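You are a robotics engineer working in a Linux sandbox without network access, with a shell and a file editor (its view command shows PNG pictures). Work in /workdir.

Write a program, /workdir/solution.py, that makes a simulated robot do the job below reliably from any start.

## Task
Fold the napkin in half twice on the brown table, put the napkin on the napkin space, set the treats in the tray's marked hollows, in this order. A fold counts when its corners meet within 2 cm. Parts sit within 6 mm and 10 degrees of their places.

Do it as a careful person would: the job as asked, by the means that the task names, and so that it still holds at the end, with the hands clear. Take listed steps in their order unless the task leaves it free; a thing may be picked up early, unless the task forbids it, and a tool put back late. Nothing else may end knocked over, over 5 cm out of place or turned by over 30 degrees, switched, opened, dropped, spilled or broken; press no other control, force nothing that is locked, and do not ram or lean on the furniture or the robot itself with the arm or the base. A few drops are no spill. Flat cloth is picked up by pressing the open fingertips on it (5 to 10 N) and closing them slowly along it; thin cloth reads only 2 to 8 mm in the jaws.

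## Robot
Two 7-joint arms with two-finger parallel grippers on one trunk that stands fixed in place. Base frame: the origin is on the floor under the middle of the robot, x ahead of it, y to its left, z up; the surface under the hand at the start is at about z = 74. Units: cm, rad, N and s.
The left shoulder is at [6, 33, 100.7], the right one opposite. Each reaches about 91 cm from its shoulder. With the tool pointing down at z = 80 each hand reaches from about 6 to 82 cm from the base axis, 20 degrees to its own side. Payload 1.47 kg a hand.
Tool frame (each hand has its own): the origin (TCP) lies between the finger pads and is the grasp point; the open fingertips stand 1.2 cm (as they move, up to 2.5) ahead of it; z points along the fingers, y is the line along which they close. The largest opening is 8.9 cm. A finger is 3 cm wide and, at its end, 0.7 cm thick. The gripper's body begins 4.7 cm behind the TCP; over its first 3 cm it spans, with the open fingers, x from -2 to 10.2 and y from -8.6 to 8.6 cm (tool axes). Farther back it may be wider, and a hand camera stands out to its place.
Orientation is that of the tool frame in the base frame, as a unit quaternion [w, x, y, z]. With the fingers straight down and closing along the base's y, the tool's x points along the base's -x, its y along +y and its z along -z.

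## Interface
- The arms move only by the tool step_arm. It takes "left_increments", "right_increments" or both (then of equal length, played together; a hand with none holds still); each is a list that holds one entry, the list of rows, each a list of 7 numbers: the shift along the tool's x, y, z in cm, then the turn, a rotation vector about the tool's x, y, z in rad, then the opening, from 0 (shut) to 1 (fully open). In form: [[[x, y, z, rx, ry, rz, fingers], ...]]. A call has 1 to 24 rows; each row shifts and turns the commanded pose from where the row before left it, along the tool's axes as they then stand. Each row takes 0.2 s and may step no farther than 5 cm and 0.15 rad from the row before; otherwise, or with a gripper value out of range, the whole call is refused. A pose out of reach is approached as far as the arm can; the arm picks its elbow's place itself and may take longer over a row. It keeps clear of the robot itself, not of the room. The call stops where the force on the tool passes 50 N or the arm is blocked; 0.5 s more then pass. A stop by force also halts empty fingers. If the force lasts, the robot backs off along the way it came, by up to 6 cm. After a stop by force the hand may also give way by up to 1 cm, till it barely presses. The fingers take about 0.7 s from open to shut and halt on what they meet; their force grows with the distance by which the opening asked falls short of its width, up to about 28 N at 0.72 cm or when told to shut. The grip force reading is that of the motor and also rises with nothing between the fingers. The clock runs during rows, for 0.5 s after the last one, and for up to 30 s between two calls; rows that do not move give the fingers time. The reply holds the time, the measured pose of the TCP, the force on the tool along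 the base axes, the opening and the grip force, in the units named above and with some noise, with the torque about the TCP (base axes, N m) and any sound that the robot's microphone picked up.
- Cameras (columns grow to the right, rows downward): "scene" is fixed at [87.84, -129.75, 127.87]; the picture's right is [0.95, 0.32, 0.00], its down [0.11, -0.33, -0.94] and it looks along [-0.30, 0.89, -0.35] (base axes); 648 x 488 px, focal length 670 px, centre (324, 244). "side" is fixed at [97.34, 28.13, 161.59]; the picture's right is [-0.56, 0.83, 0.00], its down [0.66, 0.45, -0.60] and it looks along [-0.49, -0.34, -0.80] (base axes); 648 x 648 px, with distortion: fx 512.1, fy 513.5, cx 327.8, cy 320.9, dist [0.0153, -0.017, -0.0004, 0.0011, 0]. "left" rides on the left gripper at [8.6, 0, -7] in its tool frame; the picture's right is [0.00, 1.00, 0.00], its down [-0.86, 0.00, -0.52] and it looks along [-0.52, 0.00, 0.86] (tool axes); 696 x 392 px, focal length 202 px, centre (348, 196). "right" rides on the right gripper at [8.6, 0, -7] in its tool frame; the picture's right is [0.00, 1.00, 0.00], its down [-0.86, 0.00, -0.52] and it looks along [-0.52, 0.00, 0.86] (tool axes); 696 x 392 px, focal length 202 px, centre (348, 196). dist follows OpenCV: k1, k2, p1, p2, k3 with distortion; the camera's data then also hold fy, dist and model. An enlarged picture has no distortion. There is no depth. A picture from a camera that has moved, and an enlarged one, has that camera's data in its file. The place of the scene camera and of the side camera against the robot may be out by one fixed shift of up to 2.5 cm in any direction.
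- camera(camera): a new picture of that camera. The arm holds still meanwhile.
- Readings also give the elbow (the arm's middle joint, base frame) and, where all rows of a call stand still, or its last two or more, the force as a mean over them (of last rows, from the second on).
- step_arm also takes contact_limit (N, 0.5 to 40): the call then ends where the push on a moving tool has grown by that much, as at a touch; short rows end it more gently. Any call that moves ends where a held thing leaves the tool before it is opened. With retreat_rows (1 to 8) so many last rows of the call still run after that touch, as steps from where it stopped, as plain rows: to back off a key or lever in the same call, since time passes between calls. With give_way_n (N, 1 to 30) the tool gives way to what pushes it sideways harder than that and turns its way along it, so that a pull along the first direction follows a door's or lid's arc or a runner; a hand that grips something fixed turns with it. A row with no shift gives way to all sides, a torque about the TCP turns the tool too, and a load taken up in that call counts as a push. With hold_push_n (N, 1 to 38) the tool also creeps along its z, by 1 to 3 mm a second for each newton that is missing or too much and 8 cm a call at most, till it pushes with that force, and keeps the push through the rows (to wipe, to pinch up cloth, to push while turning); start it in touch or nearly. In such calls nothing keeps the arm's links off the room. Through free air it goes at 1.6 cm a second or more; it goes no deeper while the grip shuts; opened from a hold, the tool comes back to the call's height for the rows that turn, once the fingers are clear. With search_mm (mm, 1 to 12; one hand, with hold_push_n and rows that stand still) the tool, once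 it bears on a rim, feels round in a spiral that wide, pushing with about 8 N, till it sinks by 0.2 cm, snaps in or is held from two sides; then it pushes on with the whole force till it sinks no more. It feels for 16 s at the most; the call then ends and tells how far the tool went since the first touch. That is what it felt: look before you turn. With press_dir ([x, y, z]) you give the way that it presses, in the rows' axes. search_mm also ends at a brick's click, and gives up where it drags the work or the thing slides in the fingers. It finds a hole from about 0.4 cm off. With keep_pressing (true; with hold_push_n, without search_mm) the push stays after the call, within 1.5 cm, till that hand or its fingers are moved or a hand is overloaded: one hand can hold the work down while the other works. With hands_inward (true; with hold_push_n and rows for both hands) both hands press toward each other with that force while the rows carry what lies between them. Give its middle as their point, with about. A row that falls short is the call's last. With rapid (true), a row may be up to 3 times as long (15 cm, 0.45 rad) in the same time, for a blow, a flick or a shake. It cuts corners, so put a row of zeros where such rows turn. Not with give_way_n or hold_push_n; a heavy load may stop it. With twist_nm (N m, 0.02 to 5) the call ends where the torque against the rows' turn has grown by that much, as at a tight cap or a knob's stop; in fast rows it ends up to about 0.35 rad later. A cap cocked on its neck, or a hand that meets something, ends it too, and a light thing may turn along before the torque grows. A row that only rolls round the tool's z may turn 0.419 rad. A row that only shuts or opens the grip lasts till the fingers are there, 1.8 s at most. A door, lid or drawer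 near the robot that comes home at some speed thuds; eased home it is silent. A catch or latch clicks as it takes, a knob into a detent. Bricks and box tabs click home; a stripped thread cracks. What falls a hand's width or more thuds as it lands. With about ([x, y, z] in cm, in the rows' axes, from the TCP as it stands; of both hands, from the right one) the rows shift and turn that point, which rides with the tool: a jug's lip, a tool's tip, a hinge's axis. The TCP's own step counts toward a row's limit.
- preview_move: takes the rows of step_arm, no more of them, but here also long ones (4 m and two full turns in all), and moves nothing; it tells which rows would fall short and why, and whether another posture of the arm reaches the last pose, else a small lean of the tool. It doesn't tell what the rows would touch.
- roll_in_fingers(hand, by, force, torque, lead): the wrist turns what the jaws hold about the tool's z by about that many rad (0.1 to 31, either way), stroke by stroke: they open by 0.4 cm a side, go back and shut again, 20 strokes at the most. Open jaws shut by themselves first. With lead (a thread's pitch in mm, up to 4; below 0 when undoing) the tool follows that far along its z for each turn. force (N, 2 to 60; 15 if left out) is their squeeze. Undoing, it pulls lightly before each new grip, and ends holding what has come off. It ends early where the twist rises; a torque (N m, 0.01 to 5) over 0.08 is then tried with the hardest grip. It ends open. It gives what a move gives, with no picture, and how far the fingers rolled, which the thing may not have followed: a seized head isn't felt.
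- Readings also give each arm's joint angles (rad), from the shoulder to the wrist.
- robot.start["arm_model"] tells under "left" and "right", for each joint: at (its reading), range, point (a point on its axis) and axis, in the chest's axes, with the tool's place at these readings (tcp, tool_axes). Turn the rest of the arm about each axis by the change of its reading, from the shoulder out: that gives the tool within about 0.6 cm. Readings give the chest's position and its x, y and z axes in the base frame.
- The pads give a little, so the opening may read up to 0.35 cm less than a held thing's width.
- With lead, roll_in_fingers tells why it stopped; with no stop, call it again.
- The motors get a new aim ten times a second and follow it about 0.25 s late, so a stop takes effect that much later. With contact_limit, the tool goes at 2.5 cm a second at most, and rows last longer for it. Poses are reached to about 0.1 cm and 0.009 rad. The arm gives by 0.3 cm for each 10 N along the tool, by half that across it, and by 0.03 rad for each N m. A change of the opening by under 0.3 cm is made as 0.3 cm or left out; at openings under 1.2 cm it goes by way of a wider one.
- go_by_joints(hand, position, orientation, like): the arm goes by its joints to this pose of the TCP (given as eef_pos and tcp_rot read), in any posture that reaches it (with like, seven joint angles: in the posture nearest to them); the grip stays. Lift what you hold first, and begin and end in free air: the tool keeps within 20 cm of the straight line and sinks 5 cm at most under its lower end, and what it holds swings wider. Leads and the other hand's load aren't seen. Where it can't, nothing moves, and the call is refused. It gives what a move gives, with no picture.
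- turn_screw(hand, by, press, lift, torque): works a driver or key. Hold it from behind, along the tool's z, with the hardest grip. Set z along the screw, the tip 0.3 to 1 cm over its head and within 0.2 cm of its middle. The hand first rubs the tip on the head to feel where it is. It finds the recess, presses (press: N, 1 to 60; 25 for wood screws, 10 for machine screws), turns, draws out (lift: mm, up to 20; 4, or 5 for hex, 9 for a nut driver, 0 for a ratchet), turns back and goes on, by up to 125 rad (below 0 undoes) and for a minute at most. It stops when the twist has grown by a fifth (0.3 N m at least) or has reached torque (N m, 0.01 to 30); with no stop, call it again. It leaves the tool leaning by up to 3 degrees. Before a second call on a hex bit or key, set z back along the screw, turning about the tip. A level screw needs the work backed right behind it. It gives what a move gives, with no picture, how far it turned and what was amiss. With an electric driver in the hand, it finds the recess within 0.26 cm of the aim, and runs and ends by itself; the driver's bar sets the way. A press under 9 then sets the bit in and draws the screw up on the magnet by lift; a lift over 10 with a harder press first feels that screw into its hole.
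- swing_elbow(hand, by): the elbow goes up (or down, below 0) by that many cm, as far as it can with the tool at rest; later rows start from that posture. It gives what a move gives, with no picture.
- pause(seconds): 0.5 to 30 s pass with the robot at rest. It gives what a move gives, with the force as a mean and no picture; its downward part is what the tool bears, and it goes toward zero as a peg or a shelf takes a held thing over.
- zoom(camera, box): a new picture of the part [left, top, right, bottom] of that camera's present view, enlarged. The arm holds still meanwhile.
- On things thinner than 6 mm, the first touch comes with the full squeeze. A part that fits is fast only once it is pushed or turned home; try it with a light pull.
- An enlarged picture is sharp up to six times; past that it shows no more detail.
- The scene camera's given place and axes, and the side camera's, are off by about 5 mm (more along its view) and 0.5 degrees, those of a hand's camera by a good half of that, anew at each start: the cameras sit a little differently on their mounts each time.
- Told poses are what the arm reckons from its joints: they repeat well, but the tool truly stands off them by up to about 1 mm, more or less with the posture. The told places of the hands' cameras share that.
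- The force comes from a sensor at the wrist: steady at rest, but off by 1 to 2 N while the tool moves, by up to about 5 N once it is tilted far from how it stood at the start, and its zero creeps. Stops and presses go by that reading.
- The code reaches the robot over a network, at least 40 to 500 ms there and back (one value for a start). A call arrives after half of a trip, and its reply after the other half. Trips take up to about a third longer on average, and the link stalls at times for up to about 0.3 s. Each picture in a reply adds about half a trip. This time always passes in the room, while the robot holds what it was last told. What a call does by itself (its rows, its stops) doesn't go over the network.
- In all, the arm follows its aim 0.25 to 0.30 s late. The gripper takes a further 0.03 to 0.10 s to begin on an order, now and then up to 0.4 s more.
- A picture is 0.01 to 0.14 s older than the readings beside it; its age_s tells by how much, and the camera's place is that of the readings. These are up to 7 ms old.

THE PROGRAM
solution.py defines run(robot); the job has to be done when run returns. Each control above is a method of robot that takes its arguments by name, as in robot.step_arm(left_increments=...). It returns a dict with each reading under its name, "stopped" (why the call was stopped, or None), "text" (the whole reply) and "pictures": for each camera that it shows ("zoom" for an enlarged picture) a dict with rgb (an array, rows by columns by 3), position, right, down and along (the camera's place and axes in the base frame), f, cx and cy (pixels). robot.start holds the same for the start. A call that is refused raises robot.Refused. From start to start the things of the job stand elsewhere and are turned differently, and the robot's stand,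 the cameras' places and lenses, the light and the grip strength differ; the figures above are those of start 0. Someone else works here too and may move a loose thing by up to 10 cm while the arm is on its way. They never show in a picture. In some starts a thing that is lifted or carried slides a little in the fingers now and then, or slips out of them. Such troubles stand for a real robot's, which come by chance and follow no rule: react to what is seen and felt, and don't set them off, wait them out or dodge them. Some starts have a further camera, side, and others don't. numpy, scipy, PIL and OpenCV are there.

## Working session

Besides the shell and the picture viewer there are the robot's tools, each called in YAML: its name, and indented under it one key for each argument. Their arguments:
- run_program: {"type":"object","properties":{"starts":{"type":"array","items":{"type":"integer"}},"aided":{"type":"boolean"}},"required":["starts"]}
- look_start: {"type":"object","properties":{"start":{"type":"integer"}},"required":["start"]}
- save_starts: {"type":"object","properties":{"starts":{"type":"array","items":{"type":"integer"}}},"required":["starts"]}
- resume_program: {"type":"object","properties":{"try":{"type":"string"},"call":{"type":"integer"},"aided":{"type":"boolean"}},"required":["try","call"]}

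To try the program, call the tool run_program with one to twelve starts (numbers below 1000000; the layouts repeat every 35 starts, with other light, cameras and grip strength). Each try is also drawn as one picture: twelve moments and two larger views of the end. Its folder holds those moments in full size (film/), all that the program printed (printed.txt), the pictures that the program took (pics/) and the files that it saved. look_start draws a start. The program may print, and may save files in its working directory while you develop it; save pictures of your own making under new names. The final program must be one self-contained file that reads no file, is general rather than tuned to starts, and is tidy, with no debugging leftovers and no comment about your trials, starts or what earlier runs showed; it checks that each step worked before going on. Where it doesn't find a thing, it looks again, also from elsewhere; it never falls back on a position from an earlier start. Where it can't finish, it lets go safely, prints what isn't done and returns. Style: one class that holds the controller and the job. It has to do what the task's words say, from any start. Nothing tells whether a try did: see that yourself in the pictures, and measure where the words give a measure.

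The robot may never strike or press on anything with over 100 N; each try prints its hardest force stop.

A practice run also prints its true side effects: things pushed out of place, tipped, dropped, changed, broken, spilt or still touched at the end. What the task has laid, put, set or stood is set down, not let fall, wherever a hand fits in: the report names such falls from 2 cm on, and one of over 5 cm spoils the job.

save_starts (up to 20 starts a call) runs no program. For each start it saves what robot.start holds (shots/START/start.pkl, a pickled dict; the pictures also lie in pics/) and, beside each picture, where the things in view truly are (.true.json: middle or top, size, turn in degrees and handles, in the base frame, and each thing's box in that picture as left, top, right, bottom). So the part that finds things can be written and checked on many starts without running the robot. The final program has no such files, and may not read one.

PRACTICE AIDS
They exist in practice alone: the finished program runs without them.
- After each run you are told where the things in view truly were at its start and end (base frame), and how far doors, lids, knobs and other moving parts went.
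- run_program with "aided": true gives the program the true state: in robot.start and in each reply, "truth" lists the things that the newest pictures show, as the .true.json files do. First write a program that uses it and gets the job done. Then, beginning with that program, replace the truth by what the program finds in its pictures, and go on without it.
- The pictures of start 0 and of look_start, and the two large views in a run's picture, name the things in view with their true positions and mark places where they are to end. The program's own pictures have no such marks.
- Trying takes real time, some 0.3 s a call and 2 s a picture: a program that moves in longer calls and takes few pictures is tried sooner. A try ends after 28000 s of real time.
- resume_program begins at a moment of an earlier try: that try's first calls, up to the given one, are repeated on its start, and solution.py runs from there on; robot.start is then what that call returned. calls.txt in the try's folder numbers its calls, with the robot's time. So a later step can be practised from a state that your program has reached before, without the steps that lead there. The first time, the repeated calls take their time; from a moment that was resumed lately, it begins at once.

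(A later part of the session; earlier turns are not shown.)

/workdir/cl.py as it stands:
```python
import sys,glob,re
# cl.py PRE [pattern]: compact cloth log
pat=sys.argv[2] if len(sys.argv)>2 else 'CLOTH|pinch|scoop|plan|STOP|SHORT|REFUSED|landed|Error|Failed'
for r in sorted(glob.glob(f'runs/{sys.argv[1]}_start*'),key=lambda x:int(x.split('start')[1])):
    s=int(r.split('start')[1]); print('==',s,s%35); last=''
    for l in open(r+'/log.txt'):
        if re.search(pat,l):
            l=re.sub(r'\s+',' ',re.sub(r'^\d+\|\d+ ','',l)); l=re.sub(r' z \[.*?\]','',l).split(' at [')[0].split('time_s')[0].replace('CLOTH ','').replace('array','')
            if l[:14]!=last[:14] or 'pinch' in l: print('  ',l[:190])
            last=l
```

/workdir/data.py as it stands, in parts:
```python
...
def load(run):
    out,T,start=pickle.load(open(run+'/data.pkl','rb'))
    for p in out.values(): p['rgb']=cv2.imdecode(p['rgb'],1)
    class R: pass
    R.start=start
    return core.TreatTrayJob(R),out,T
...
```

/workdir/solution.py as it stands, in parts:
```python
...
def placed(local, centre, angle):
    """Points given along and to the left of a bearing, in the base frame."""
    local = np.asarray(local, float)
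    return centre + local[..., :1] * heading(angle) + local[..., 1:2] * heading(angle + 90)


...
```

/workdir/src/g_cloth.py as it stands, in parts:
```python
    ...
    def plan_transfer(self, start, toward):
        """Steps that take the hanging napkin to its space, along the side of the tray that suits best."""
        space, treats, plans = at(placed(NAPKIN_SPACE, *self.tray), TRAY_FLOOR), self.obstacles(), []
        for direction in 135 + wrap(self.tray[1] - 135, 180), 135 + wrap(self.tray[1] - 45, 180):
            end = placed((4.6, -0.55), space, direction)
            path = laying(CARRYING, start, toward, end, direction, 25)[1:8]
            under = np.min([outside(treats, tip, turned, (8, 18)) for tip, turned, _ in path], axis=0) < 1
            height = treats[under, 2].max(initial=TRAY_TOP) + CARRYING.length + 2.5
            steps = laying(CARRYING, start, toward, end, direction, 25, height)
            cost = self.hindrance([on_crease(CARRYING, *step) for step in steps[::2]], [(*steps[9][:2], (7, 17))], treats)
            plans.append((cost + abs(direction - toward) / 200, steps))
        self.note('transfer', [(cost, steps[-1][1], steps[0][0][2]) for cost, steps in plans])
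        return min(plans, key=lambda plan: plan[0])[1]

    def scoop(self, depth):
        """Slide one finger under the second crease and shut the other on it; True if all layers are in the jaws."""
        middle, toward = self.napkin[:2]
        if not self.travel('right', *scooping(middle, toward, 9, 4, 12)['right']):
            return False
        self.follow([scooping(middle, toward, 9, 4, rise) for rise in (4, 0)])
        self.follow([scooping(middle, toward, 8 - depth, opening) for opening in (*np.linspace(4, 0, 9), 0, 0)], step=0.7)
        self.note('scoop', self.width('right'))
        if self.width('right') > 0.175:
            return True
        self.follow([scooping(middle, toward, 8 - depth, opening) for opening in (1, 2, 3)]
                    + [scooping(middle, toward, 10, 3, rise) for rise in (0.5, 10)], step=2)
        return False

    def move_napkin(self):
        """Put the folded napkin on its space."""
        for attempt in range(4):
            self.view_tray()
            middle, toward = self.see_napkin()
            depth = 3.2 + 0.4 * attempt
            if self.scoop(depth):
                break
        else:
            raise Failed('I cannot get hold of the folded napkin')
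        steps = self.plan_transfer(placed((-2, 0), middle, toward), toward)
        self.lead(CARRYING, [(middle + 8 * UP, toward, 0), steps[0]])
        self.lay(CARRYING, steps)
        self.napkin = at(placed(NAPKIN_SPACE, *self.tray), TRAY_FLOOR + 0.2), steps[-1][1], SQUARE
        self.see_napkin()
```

```bash
cd /workdir && cat src/h_treats.py exp/devbase.py exp/full.py
```

```text
    # ---------------------------------------------------------------- treats

    def hunt(self, name, spot):
        """Enter where a wide view of a spot shows the treat, on the table or astray on the tray."""
        view = self.look('right', at(spot, TABLE), 30, 48)
        self.find_tray(view, self.tray[0], 12)
        if name in self.note_treats(view, spot):
            return True
        astray = self.find_treat(view, name, spot, 30, TRAY_TOP, self.on_tray)
        if astray:
            self.treats[name] = astray
        return bool(astray)

    def locate(self, name):
        """Look at a treat from straight above, hunting for it if it is not where it was last seen."""
        last = [None, self.treats[name][0]] if name in self.treats else []
        for spot in last + [(70, -30), (66, 0), (62, -55), self.tray[0], (48, 25)]:
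            if spot is not None and not self.hunt(name, spot):
                continue
            for _ in range(3):
                near = self.treats[name][0]
                floor = self.floor_under(name, near)
                view = self.look('right', at(near, floor + TREATS[name].level), 14, 28)
                found = self.find_treat(view, name, near, 13, floor)
                if not found:
                    break
                self.treats[name] = found
                if apart(found[0], near) < 2.5 and floor == self.floor_under(name, found[0]):
                    return found
        raise Failed('I cannot find it')

    def floor_under(self, name, point):
        if not self.on_tray(point):
            return TABLE
        in_space = (point - self.tray[0]) @ heading(self.tray[1]) < 1.3
        return TRAY_FLOOR + 0.5 if in_space or apart(point, self.hollow(name, 0)) < 1.3 else TRAY_TOP

    @staticmethod
    def holding_pose(name, centre, floor, side, lean, roll=0.):
        """Pose of the hand round a treat that stands on a floor, with the camera on the given side."""
        treat = TREATS[name]
        axes = turn(heading(side), roll) @ leaning(side + 180, lean) @ pointing_down(side)
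        lowest = np.abs(axes[2]) @ [1.3, treat.width / 2 + 0.5, tip_ahead(treat.width)]
        contact = at(centre, floor + min(treat.level, treat.grip + 1.5))
        return contact + axes[:, 2] * (floor + treat.grip + lowest - contact[2]) / axes[2, 2], axes

    def best_hold(self, name, centre, floor, axis, leans, rolls=(0,)):
        """The (merit, side, lean, roll) that is within reach and keeps the hand farthest from the other treats."""
        out, obstacles = self.outward('right', centre), self.obstacles(name)
        swings = [wrap(axis + k - out) for k in (0, 180)] if name == 'carrot' else range(-120, 121, 10)
        options = []
        for swing, lean, roll in itertools.product(swings, leans, rolls):
            position, axes = self.holding_pose(name, centre, floor, out + swing, lean, roll)
            strain = max(self.strain('right', position + z * UP, axes) for z in (0, 8)) + max(abs(swing) - 155, 0)
            room = clearance(position, axes, TREATS[name].width + 2, obstacles)
            merit = min(room, 2.5) - 3 * strain - abs(swing) / 200 - abs(lean - 14) / 30 - abs(roll) / 20
            options.append((merit, out + swing, lean, roll))
        return max(options)

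    def plan_pick(self, name):
        centre, angle = self.treats[name]
        rolls = (0, -8, 8, -16, 16, -24, 24) if name == 'carrot' else (0,)
        return self.best_hold(name, centre, self.floor_under(name, centre), angle, (2, 8, 14, 20, 26, 32), rolls)

    def holds(self, name):
        treat = TREATS[name]
        return treat.squeeze + 0.12 < self.width('right') < treat.width + 0.6 and self.now['right_finger_force'] > 1.5

    def pick(self, name):
        """Take a treat; gives the hand's lean, or None if it has to be tried afresh."""
        treat = TREATS[name]
        centre, angle = self.locate(name)
        floor = self.floor_under(name, centre)
        _, side, lean, roll = self.plan_pick(name)
        position, axes = self.holding_pose(name, centre, floor, side, lean, roll)
        wide = treat.width + 2.2
        if not self.travel('right', position + (treat.height - treat.grip + 3) * UP, axes, wide):
            return None
        view = self.shoot('right', centre, 8)
        fits = [self.snap(view, treat.outline, feature, centre, angle) for feature in treat.features]
        self.note('again', name, [(share, again - centre) for share, again, _ in fits])
        if not any(share > 0.5 and apart(again, centre) < 0.7 for share, again, _ in fits):
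            return None
        self.move('right', position, step=0.5, contact_limit=8)
        if self.is_at('right', position, axes):
            self.set_opening('right', treat.squeeze + np.array([1.6, 1.2, 0.8, 0.4, 0, 0]))
            if self.holds(name):
                return lean
        self.let_go(wide)
        return None

    def set_opening(self, hand, openings):
        position, axes = self.pose(hand)
        self.follow([{hand: (position, axes, opening)} for opening in openings])

    def let_go(self, opening):
        position, axes = self.pose('right')
        self.set_opening('right', [*np.linspace(self.width('right'), opening, 5)[1:], opening])
        self.follow([{'right': (position + z * UP, axes, None)} for z in (1, 3, 11)], step=3)

    def lowest_route(self, name, start, end):
        """Path for a held treat that bends round the others, and the level to keep its underside at."""
        others, share = self.obstacles(name), np.linspace(0, 1, 13)[:, None]
        lowest = TRAY_TOP + 1.5 if len(self.treats) == len(TREATS) else TABLE + 6
        routes = []
        for bend in 0, -4, 4, -8, 8, -12, 12:
            path = start + share * (end - start) + bend * np.sin(np.pi * share) * heading(bearing(end - start) + 90)
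            gaps = np.linalg.norm(others[:, None, :2] - path[None, 2:-2, :2], axis=2).min(1)
            level = max(lowest, others[gaps < (8.5 if name == 'carrot' else 6.5), 2].max(initial=0) + 1.2,
                        others[gaps < 12, 2].max(initial=0) - 4)
            far = max(apart(point, self.shoulder('right')) - apart(start, self.shoulder('right')) for point in path)
            if bend == 0 or (far < 2 and path[:, 0].min() > end[0] - 2):
                routes.append((level + 0.1 * abs(bend), level, path))
        return min(routes, key=lambda route: route[0])[1:]

    def carry(self, name, target, floor):
        """Carry the held treat low, to above the pose in which it would stand on the floor."""
        start, axes = self.pose('right')
        level, path = self.lowest_route(name, start, target[0])
        height = level + target[0][2] - floor
        swings = [wrap(bearing(a[:, 0]) - self.outward('right', p)) for p, a in ((start, axes), target)]
        lean = np.degrees(np.arcsin(target[1][2, 0]))
        route = [(start + 0.7 * UP, axes), (at(start, height), axes)] if start[2] < height - 0.7 else []
        for share, point in zip(np.linspace(0, 1, 13)[2::2], path[2::2]):
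            side = self.outward('right', point) + np.interp(share, (0, 1), swings)
            route.append((at(point, height), leaning(side + 180, lean) @ pointing_down(side)))
        self.follow([{'right': (*pose, None)} for pose in route], step=2.5)

    def seat(self, name, lean):
        """Carry the held treat to its hollow and set it down there; False if it is lost on the way."""
        origin = self.pose('right')
        floor = TRAY_TOP if name == 'carrot' else TRAY_FLOOR
        for _ in range(5):
            hollow = self.hollow(name, 0)
            side = self.best_hold(name, hollow, floor, self.tray[1] + 90, (lean,))[1]
            self.carry(name, self.holding_pose(name, hollow, floor, side, lean), floor)
            for rise in 0, 7, 14:
                if rise:
                    self.move('right', self.pose('right')[0] + 7 * UP)
                if not self.holds(name):
                    self.treats[name] = at(self.pose('right')[0], TABLE + TREATS[name].level), 0.
                    return False
                if self.find_tray(self.shoot('right', at(hollow, TRAY_TOP), 18 + rise), self.tray[0], 12):
                    break
            if apart(hollow, self.hollow(name, 0)) < 1:
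                break
        if name == 'carrot':
            side += wrap(self.tray[1] + 90 - side, 180)
        position, axes = self.holding_pose(name, self.hollow(name, 0), floor, side, lean)
        self.follow([{'right': (at(position, z), axes, None)} for z in (self.pose('right')[0][2], position[2] + 2.4)], step=2)
        self.move('right', position - 0.3 * UP, axes, step=0.15, contact_limit=4)
        high = self.pose('right')[0][2] - position[2]
        self.note('down', name, high, self.width('right'))
        if high > 1.6 and not self.now['stopped'] and self.holds(name):
            self.put_down(name, origin)
            return False
        if 0.75 < high < 1.6 and name in ('pie', 'milk') and self.holds(name):
            still = [[[0, 0, 0, 0, 0, 0, self.opening['right'] / FULL_OPENING]] * 3]
            self.call('step_arm', right_increments=still, hold_push_n=5, search_mm=5, press_dir=(-axes[2]).tolist())
            self.note('search', self.pose('right')[0] - position)
        self.treats[name] = self.hollow(name, TRAY_FLOOR + TREATS[name].level), self.tray[1] + 90
        self.let_go(TREATS[name].width + 1.8)
        return True

    def put_down(self, name, origin):
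        """Take the held treat back to where it was picked up."""
        self.carry(name, origin, self.floor_under(name, origin[0]))
        self.move('right', origin[0] - 0.3 * UP, origin[1], step=0.3, contact_limit=4)
        self.let_go(TREATS[name].width + 1.8)

    def sits(self, view, name):
        """Whether a picture of the tray shows the treat in its hollow."""
        hollow = self.hollow(name, TRAY_FLOOR + TREATS[name].level)
        found = self.find_treat(view, name, hollow, 3, TRAY_FLOOR)
        self.note('sits', name, found and (found[0] - hollow, wrap(found[1] - self.tray[1] - 90, 180)))
        return bool(found) and apart(found[0], hollow) < (0.38 if name == 'carrot' else 0.48)

    def inspect(self, names):
        """Look which of these treats sit in their hollows; a doubtful one gets a second look from right above."""
        view = self.view_tray(10, 36)
        self.seated |= set(names)
        for name in [name for name in names if not self.sits(view, name)]:
            view = self.look('right', self.hollow(name, TRAY_FLOOR + TREATS[name].level), 20, 34, 30)
            self.find_tray(view, self.tray[0], 12)
            if not self.sits(view, name):
                self.seated.remove(name)

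    def refresh(self, names):
        """Look again where these treats stand, from further places while some are not seen."""
        known = [self.treats[name][0] for name in names if name in self.treats]
        unseen = {name for name in names if name not in self.treats or not self.on_tray(self.treats[name][0])}
        for spot in [np.mean(known, axis=0) if known else (68, -22), (70, -38), (68, -6)]:
            if unseen:
                unseen -= self.note_treats(self.look('right', at(spot, TABLE), 30, 46), spot)

    def set_treats(self):
        tries = dict.fromkeys(TREATS, 0)
        while waiting := [name for name in TREATS if name not in self.seated and tries[name] < 7]:
            self.refresh(waiting)
            name = max(waiting, key=lambda n: min(self.plan_pick(n)[0], 0.8) - tries[n] / 2 if n in self.treats else 0)
            tries[name] += 1
            try:
                lean = self.pick(name)
                self.note('picked', name, lean, self.width('right'), self.now['right_finger_force'])
                if lean is not None and self.seat(name, lean):
                    self.inspect([name, *self.seated])
            except Failed as trouble:
                print(f'The {name}: {trouble}.')
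                tries[name] += 2
        if missing := [name for name in TREATS if name not in self.seated]:
            raise Failed(f"I cannot seat the {', the '.join(missing)}")


import pickle,time,traceback,os,re
np.set_printoptions(precision=2,suppress=True,linewidth=200,legacy='1.25')
def fmt(x):
    if isinstance(x,(float,np.floating)): return '%.2f'%x
    if isinstance(x,(tuple,list)): return '('+' '.join(map(fmt,x))+')'
    return str(x).replace('\n',' | ')
TN=dict(milk='small milk bottle',pie='mince pie',orange='small orange',apple='small apple',carrot='carrot',tray='wooden treat tray',napkin='napkin')
class Dev(TreatTrayJob):
    def __init__(s,robot):
        super().__init__(robot); s.T={}; s.t0=time.time(); s.sheet=[]; s.start_no=int(re.search(r'start(\d+)',os.getcwd()).group(1)); s.eat(robot.start); s.n=0
    def eat(s,r):
        for t in r.get('truth') or []:
            k={v:k for k,v in TN.items()}.get(t['name'])
            if k: s.T[k]=t
    def note(s,*a):
        with open('log.txt','a') as f: print('%d|%.0f'%(s.n,s.now['time_s']),*map(fmt,a),file=f)
    def call(s,c,**k):
        s.n+=1
        try: r=super().call(c,**k)
        except s.robot.Refused as e: s.note('REFUSED',c,str(e)[:200]); raise
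        s.eat(r)
        if r.get('stopped') and 'contact_limit' not in k: s.note('STOPPED',c,r['stopped'],r['text'][:200])
        if c=='zoom' and k['camera'] in HANDS:
            with open('cams.txt','a') as f: print(s.n,k['camera'],*s.mount[k['camera']],file=f)
        return r
    def follow(s,w,*a,**k):
        ok=super().follow(w,*a,**k)
        if not ok and not s.now['stopped']: s.note('SHORT',{h:(s.pose(h)[0]-w[-1][h][0]).round(1) for h in w[-1]},s.now['text'][:200])
        return ok
    def snapshot(s,tag,c,rad=24,cam='scene'):
        P=s.robot.start['pictures'][cam]; H,W=P['rgb'].shape[:2]
        v=np.array(c,float)-P['position']; z=v@P['along']; u=P['cx']+P['f']*(v@P['right'])/z; w=P['cy']+P['f']*(v@P['down'])/z
        a=P['f']*rad/z; b=a*.75
        r=s.call('zoom',camera=cam,box=[int(np.clip(u-a,0,W-20)),int(np.clip(w-b,0,H-20)),int(np.clip(u+a,20,W)),int(np.clip(w+b,20,H))])
        im=cv2.resize(r['pictures']['zoom']['rgb'][...,::-1],(400,300),interpolation=cv2.INTER_AREA)
        cv2.putText(im,tag,(4,16),0,.55,(255,255,0),2); s.sheet.append(im)
        ims=s.sheet+[im*0]*(-len(s.sheet)%4)
        cv2.imwrite('sheet.png',np.vstack([np.hstack(ims[i:i+4]) for i in range(0,len(ims),4)]))
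    def report_treats(s):
        out=[]
        if 'tray' not in s.T: return ''
        for n in TREATS:
            t=s.T[n]; h=placed(TREATS[n].hollow,np.array(s.T['tray']['centre']),s.tray[1])
            out.append('%s %.2f z%.1f t%s'%(n[:3],apart(t['centre'],h),t['centre'][2],t['tilt']))
        return ' '.join(out)
def guarded(f):
    def run(robot):
        j=Dev(robot)
        try: f(j)
        except Exception as e:
            j.note(traceback.format_exc()); print('EXC',repr(e)[:100])
    return run
class Dev(Dev):
    def cloth(s,tag,rad=16,c=None):
        m,a,size=s.napkin; s.snapshot(tag,m if c is None else c,rad)
        t=s.T.get('napkin')
        if not t: return
        c=np.array(t['own_corners']); B=np.c_[heading(a),heading(a+90),UP]; k=(c-m)@B
        if size==STRIP: s.gap=max(np.linalg.norm(c[0]-c[3]),np.linalg.norm(c[1]-c[2]))
        else: s.gap=max(np.linalg.norm(p-q) for p in c for q in c)
        s.note('CLOTH',tag,'gap',s.gap,'along',k[:,0].round(1),'across',k[:,1].round(1),'z',c[:,2],'top',t['top_z'],'open',t['lies_open'],'ctr',((np.array(t['centre'])-m)@B).round(1),'at',m,a)
        s.gaps=getattr(s,'gaps',[])+['%s %.1f'%(tag,s.gap)]
    def see_napkin(s):
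        before=s.napkin
        try: return super().see_napkin()
        finally:
            s.note('expected-off',(s.napkin[0]-before[0])@np.c_[heading(before[1]),heading(before[1]+90)],s.napkin[1]-before[1])
            s.cloth({OPEN:'open',STRIP:'strip',SQUARE:'square' if s.napkin[0][2]<74.5 else 'tray'}[s.napkin[2]],20 if s.napkin[2]!=SQUARE else 13)
    def lead(s,hold,steps):
        super().lead(hold,steps); s.note('led',[s.width(h) for h in hold.splay],'real %.0f'%(time.time()-s.t0))
        if len(steps)==10:
            s.snapshot('hang',steps[-1][0]-7*UP,18); t=s.T.get('napkin'); a=steps[-1][1]
            if t: s.note('HANG',((np.array(t['own_corners'])-steps[-1][0])@np.c_[heading(a),heading(a+90),UP]).T.round(1).tolist())
    def pinch(s,poses,opening):
        super().pinch(poses,opening); s.ws=getattr(s,'ws',[])+[s.width(h) for h in poses]
class Dev(Dev):
    def landed(s,tag):
        t=s.T.get('napkin')
        if t: s.note('landed',tag,(np.array(t['centre'])-placed(NAPKIN_SPACE,*s.tray))@np.c_[heading(s.napkin[1]),heading(s.napkin[1]+90)],wrap(s.napkin[1]-s.tray[1],90),'top',t['top_z'])
    def move_napkin(s):
        super().move_napkin(); s.landed('laid')
        m,a,_=s.napkin
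        def pose(x,y,z,op=FULL_OPENING,side=a-90): return {'right':(at(placed((x,y),m,a),TRAY_FLOOR+z+tip_ahead(op)),pointing_down(side),op)}
        s.travel('right',*pose(0,0,10)['right'])
        route=[]
        for x,y in (1.5,6.3),(-1.5,6.3),(1.5,-6.3),(-1.5,-6.3): route+=[pose(x,y,4),pose(x,y,.45),pose(x,y,.45),pose(x,y,4)]
        s.follow(route,step=2)
        s.see_napkin(); s.landed('patted')
        m,a,_=s.napkin
        err=at(placed(NAPKIN_SPACE,*s.tray)-placed((-1,.7),m,a),0); s.note('err',err@np.c_[heading(a),heading(a+90)])
        s.travel('right',*pose(0,0,10)['right']); s.follow([pose(0,0,3),pose(0,0,.5)],step=2)
        R=s.pose('right')[1]
        if np.linalg.norm(err)<.5: err=err/np.linalg.norm(err)*.5
        rows=[[0]*6+[1]]*4+[[*(R.T@err/5),0,0,0,1]]*5+[[0]*6+[1]]*2
        s.call('step_arm',right_increments=[rows],hold_push_n=6); s.note('nudge',err@np.c_[heading(a),heading(a+90)],s.now['right_ft_force'])
        s.move('right',s.pose('right')[0]+6*UP)
        s.see_napkin(); s.landed('nudged')
@guarded
def run(j):
    try: j.work()
    finally: print(*getattr(j,'gaps',[]),j.report_treats(),'real %.0f'%(time.time()-j.t0))
```

```bash
cd /workdir && cat modes.py mont.py; python modes.py 039; python cl.py 039 'CLOTH tray|landed|scoop' | cut -c1-220
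```

```text
import sys,numpy as np
from stats import rows
def tr(X):
    X=X-X.mean(-1,keepdims=True); return (X[:,0]+X[:,1])/2**.5,(X[:,1]-X[:,0])/2**.5
M=np.array([[.5,-.5,-.5,.5],[1,0,0,-1],[0,1,-1,0]]).T
def rep(D,tag=''):
    for k in 'square','tray':
        E=[d for d in D if k in d and d[k+'_gap']<3.6]
        if not E: continue
        t,r=tr(np.array([d[k] for d in E])); t,r=t@M,r@M; g=np.array([d[k+'_gap'] for d in D if k in d])
        print(tag,'%-6s n%d'%(k,len(E)),'tang(U-L,0-3,1-2)',t.mean(0),'sd',t.std(0),'rad',r.mean(0),'sd',r.std(0),'gap %.2f'%g.mean(),'|',*['%.1f'%x for x in np.sort(g)[::-1][:6]])
if __name__=='__main__':
    R=[d for p in sys.argv[1:] for d in rows(p)]
    for var in sorted({d.get('var','') for d in R}): rep([d for d in R if d.get('var','')==var],var)
import sys,glob,cv2,numpy as np,re
pre=sys.argv[1]; sel=list(map(int,sys.argv[2].split(','))); sc=float(sys.argv[3]) if len(sys.argv)>3 else 1; per=int(sys.argv[4]) if len(sys.argv)>4 else 1
rows=[]
for r in sorted(glob.glob(f'runs/{pre}_start*'),key=lambda x:int(x.split('start')[1])):
    if len(sys.argv)>5 and r.split('start')[1] not in sys.argv[5].split(','): continue
    im=cv2.imread(r+'/sheet.png')
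    if im is None: continue
    cells=[im[y:y+300,x:x+400] for y in range(0,im.shape[0],300) for x in range(0,1600,400)]
    cells=[c for c in cells if c.any()]
    row=np.hstack([cells[i] if -len(cells)<=i<len(cells) else cells[0]*0 for i in sel]); cv2.putText(row,r.split('start')[1],(4,290),0,.9,(0,255,255),2); rows.append(row)
rows+=[rows[0]*0]*(-len(rows)%per)
M=np.vstack([np.hstack(rows[i:i+per]) for i in range(0,len(rows),per)])
cv2.imwrite('v/m.png',cv2.resize(M,None,fx=sc,fy=sc,interpolation=cv2.INTER_AREA))
0 square n6 tang(U-L,0-3,1-2) [-0.32 -0.16 -0.48] sd [ 0.39  0.38  0.53] rad [-0.05  0.71 -0.15] sd [ 0.09  0.25  0.18] gap 1.11 | 1.5 1.4 1.3 1.1 0.9 0.6
0 tray   n5 tang(U-L,0-3,1-2) [ 0.11 -0.37 -0.10] sd [ 0.51  0.52  0.77] rad [-0.06  0.93  0.41] sd [ 0.39  0.46  0.32] gap 1.78 | 3.6 2.5 1.3 1.2 1.1 0.9
1 square n6 tang(U-L,0-3,1-2) [-0.24 -0.24 -0.16] sd [ 0.41  0.41  0.41] rad [-0.18  0.61 -0.24] sd [ 0.23  0.24  0.32] gap 1.14 | 1.3 1.2 1.2 1.1 1.0 1.0
1 tray   n6 tang(U-L,0-3,1-2) [ 0.24 -0.54  0.13] sd [ 0.49  0.62  0.98] rad [-0.18  0.75 -0.37] sd [ 0.29  0.37  0.35] gap 1.45 | 1.8 1.5 1.5 1.4 1.3 1.3
== 280 0
   scoop 0.25 
   tray gap 0.91 along [-7.9 -8.1 -7.4 -7.8] across [8.2 8. 7.7 7.3] top 77.50 open 0.21 ctr [-1. 0.7 0.2]
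   landed [1.45 0.64] 
== 284 4
   scoop 0.27 
   tray gap 1.30 along [-7.3 -6.6 -7.1 -6.6] across [8.9 9.1 7.9 8.6] top 76.70 open 0.22 ctr [-1. 0.6 0.3]
   landed [0.11 0.88] 
== 285 5
   scoop 0.44 
   tray gap 1.08 along [-7.9 -7. -6.9 -6.9] across [8.1 8.4 8.1 8.5] top 77.70 open 0.20 ctr [-1. 0.7 0.4]
   landed [1.59 0.81] 
== 287 7
   scoop 0.49 
   tray gap 2.54 along [-7.6 -8.4 -7.7 -5.9] across [9. 7.9 8.8 8.2] top 77.80 open 0.22 ctr [-1. 0.7 0.3]
   landed [1.09 0.76] 
== 297 17
   scoop 0.44 
   tray gap 3.62 along [-8. -7.5 -4.4 -7. ] across [8.3 8.2 8.5 8.1] top 77.00 open 0.21 ctr [-1. 0.6 0.3]
   landed [1.63 0.81] 
== 299 19
   scoop 0.20 
   tray gap 1.24 along [-8.6 -8.4 -7.6 -7.5] across [7.7 7.9 7.7 7.3] top 78.30 open 0.21 ctr [-1. 0.6 0.4]
   landed [0.93 0.68] 
== 315 0
   scoop 0.32 
   tray gap 1.26 along [-8.3 -8.6 -8.6 -7.6] across [8.4 7.1 7.5 7.4] top 78.40 open 0.21 ctr [-1. 0.7 0.4]
== 319 4
   scoop 0.20 
   tray gap 1.33 along [-8.8 -9.1 -8.1 -8.3] across [7.6 6.7 7.5 6.5] top 79.20 open 0.21 ctr [-1. 0.6 0.4]
== 320 5
   scoop 0.20 
   tray gap 1.48 along [-8.3 -7.6 -8.5 -7.4] across [6.8 8.1 7.7 7.6] top 78.70 open 0.21 ctr [-1. 0.6 0.4]
== 322 7
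   scoop 0.20 
   tray gap 1.76 along [-8.3 -8.7 -8.5 -7.1] across [7.5 6.8 7.8 7.6] top 78.60 open 0.20 ctr [-1. 0.6 0.6]
== 332 17
   scoop 0.24 
   tray gap 1.42 along [-8.4 -7.5 -8.5 -7.4] across [8. 8. 7.2 8.1] top 76.80 open 0.22 ctr [-1. 0.6 0.4]
== 334 19
   scoop 0.19 
   tray gap 1.46 along [-8.4 -7. -8.4 -7.2] across [7.9 8.3 8.3 8.1] top 77.90 open 0.21 ctr [-1. 0.6 0.3]
```

```bash
cd /workdir && python mont.py 039 -2,-1 0.75 3; python mont.py 039 -1 1 4; cp v/m.png v/m1.png; ls runs/039_start319 runs/039_start319/film runs/039_start319/pics
```

```text
runs/039_start319:
calls.txt
film
film.png
log.txt
pics
printed.txt
sheet.png
solution.py

runs/039_start319/film:
00_0s.png
01_10s.png
02_16s.png
03_28s.png
04_40s.png
05_46s.png
06_62s.png
07_67s.png
08_82s.png
09_95s.png
10_104s.png
11_114s.png

runs/039_start319/pics:
000_left.json
000_left.png
000_right.json
000_right.png
000_scene.json
000_scene.png
000_side.json
000_side.png
019_zoom.json
019_zoom.png
023_zoom.json
023_zoom.png
037_zoom.json
037_zoom.png
045_zoom.json
045_zoom.png
046_zoom.json
046_zoom.png
058_zoom.json
058_zoom.png
062_zoom.json
062_zoom.png
```

View /workdir/v/m1.png

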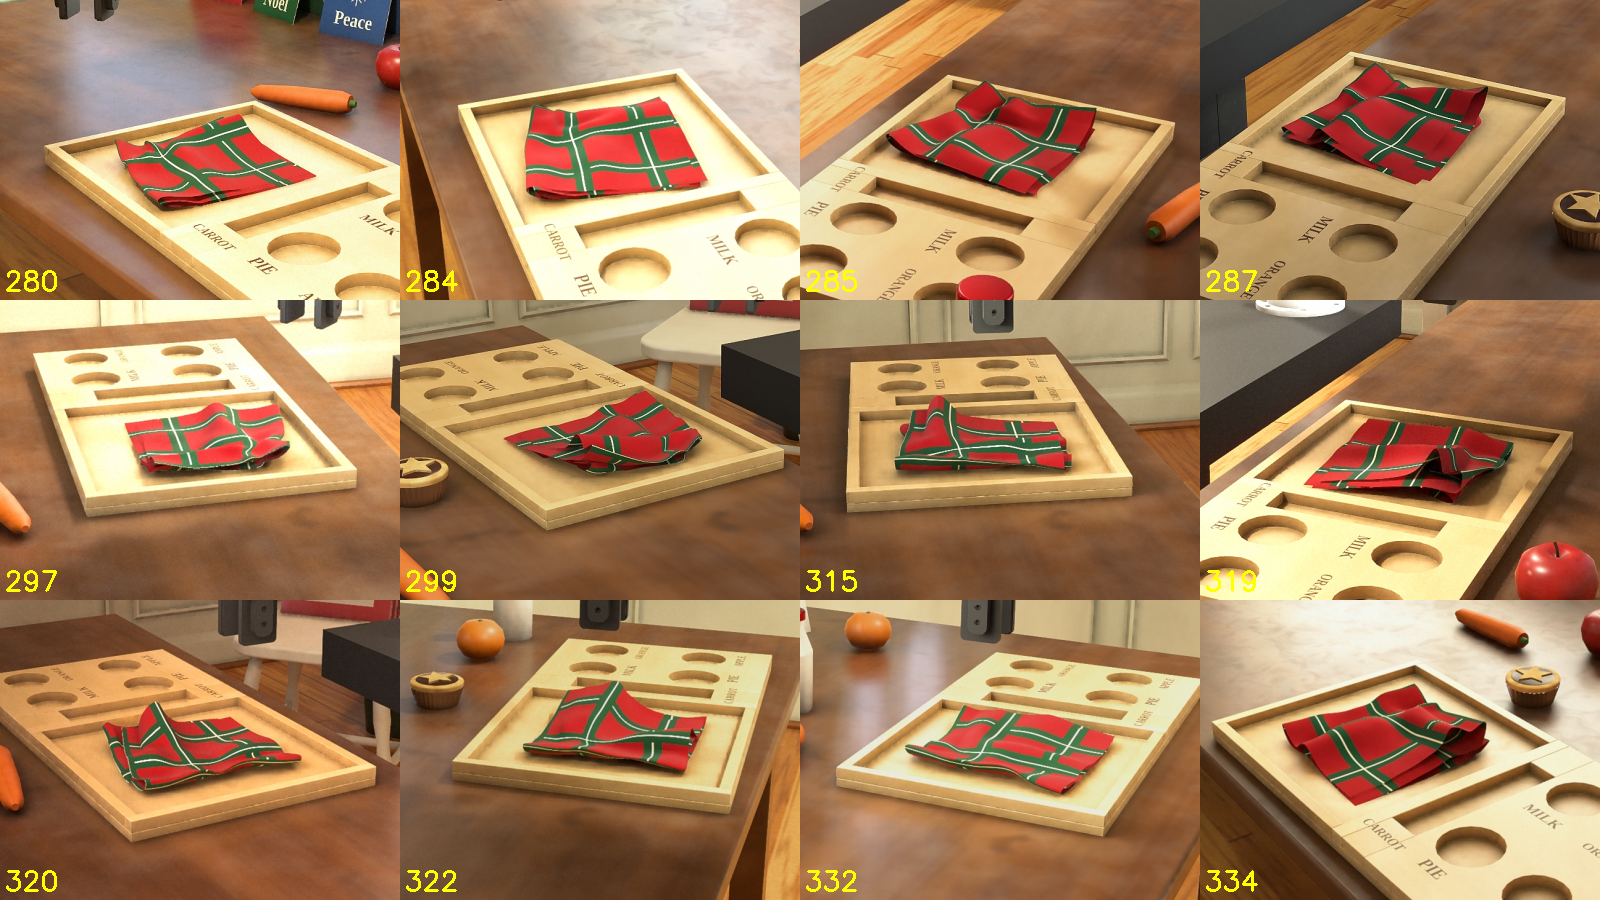

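```bash
cd /workdir
python - <<'E'
import re
p='src/g_cloth.py'; s=open(p).read()
s=s.replace("end = placed((4.6, -0.55), space, direction)","end = placed((4.6, 0.45), space, direction)")
s=s.replace('''    def scoop(self, depth):
        """Slide one finger under the second crease and shut the other on it; True if all layers are in the jaws."""
        middle, toward = self.napkin[:2]
''','''    def scoop(self, middle, toward, depth):
        """Slide one finger under the second crease and shut the other on it; True if all layers are in the jaws."""
''')
s=s.replace('''            depth = 3.2 + 0.4 * attempt
            if self.scoop(depth):
''','''            middle = placed((0, 1), middle, toward)
            if self.scoop(middle, toward, 3.2 + 0.4 * attempt):
''')
open(p,'w').write(s)
E
cat build.py; python build.py; python -c "import ast;ast.parse(open('solution.py').read())"; wc -l solution.py; python - <<'E'
import json,glob,numpy as np,pickle
for s in range(20):
    f=glob.glob(f'/workdir/shots/{s}/pics/*scene*.true.json')
    T=json.load(open(f[0])); T=T if isinstance(T,list) else T.get('things',T)
    d={t['name']:t for t in T}
    g=lambda k:(np.round(d[k].get('centre',d[k].get('top'))[:2]).astype(int).tolist(),round(d[k].get('yaw',0))) if k in d else None
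    print(s,g('napkin'),g('wooden treat tray'),g('napkin space'),g('brown table'),d.get('brown table',{}).get('size'),g('carrot'))
E
```

```text
import sys,glob
core=''.join(open(f).read() for f in sorted(glob.glob('/workdir/src/*.py')))
open('/workdir/core.py','w').write(core)
tail=''.join(open(f).read() for f in ['/workdir/exp/devbase.py']+sys.argv[1:]) if len(sys.argv)>1 else ''
open('/workdir/solution.py','w').write(core+tail)
1082 solution.py
0 ([51, 17], 0) ([46, -31], -94) ([47, -22], -94) ([66, -5], -90) [123.0, 68.0] ([65, -12], 25)
1 ([60, 22], 0) ([48, -28], -96) ([49, -19], -96) ([66, 0], -90) [123.0, 68.0] ([74, -5], 7)
2 ([48, 33], 0) ([40, -21], -93) ([41, -12], -93) ([61, 10], -90) [123.0, 68.0] ([63, -1], 2)
3 ([45, 30], 0) ([42, -24], -92) ([42, -15], -92) ([61, 5], -90) [123.0, 68.0] ([65, 2], 8)
4 ([48, 20], 0) ([42, -27], -90) ([42, -18], -90) ([61, -5], -90) [123.0, 68.0] ([69, -11], 17)
5 ([58, 21], 0) ([52, -22], -90) ([52, -13], -90) ([71, -5], -90) [123.0, 68.0] ([69, -15], -10)
6 ([47, 31], 0) ([43, -25], 94) ([43, -34], 94) ([61, 5], -90) [123.0, 68.0] ([65, 0], -9)
7 ([56, 21], 0) ([45, -30], -87) ([44, -21], -87) ([66, -5], -90) [123.0, 68.0] ([70, -16], -17)
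8 ([53, 33], 0) ([42, -17], -89) ([42, -8], -89) ([61, 10], -90) [123.0, 68.0] ([66, -1], 36)
9 ([45, 19], 0) ([41, -34], -90) ([41, -25], -90) ([61, -5], -90) [123.0, 68.0] ([69, -7], 22)
10 ([58, 27], 0) ([49, -30], -99) ([51, -21], -99) ([66, 5], -90) [123.0, 68.0] ([72, 6], -1)
11 ([56, 30], 0) ([46, -27], -88) ([46, -18], -88) ([66, 5], -90) [123.0, 68.0] ([68, 1], 15)
12 ([49, 36], 0) ([44, -8], -89) ([44, 1], -89) ([66, 10], -90) [123.0, 68.0] ([67, -2], 27)
13 ([46, 23], 0) ([41, -31], -90) ([41, -22], -90) ([61, 0], -90) [123.0, 68.0] ([60, -6], -30)
14 ([48, 26], 0) ([43, -27], -93) ([44, -18], -93) ([61, 0], -90) [123.0, 68.0] ([66, -3], 2)
15 ([39, 7], 0) ([37, -46], -83) ([36, -37], -83) ([56, -10], -90) [123.0, 68.0] ([67, -19], 7)
16 ([45, 30], 0) ([43, -23], -96) ([44, -14], -96) ([61, 5], -90) [123.0, 68.0] ([70, 2], 9)
17 ([51, 20], 0) ([44, -31], -89) ([44, -22], -89) ([61, -5], -90) [123.0, 68.0] ([62, -12], 17)
18 ([43, 30], 0) ([38, -18], -85) ([37, -9], -85) ([56, 5], -90) [123.0, 68.0] ([58, 2], -1)
19 ([51, 19], 0) ([44, -33], -89) ([44, -24], -89) ([66, -5], -90) [123.0, 68.0] ([68, -8], 3)
```

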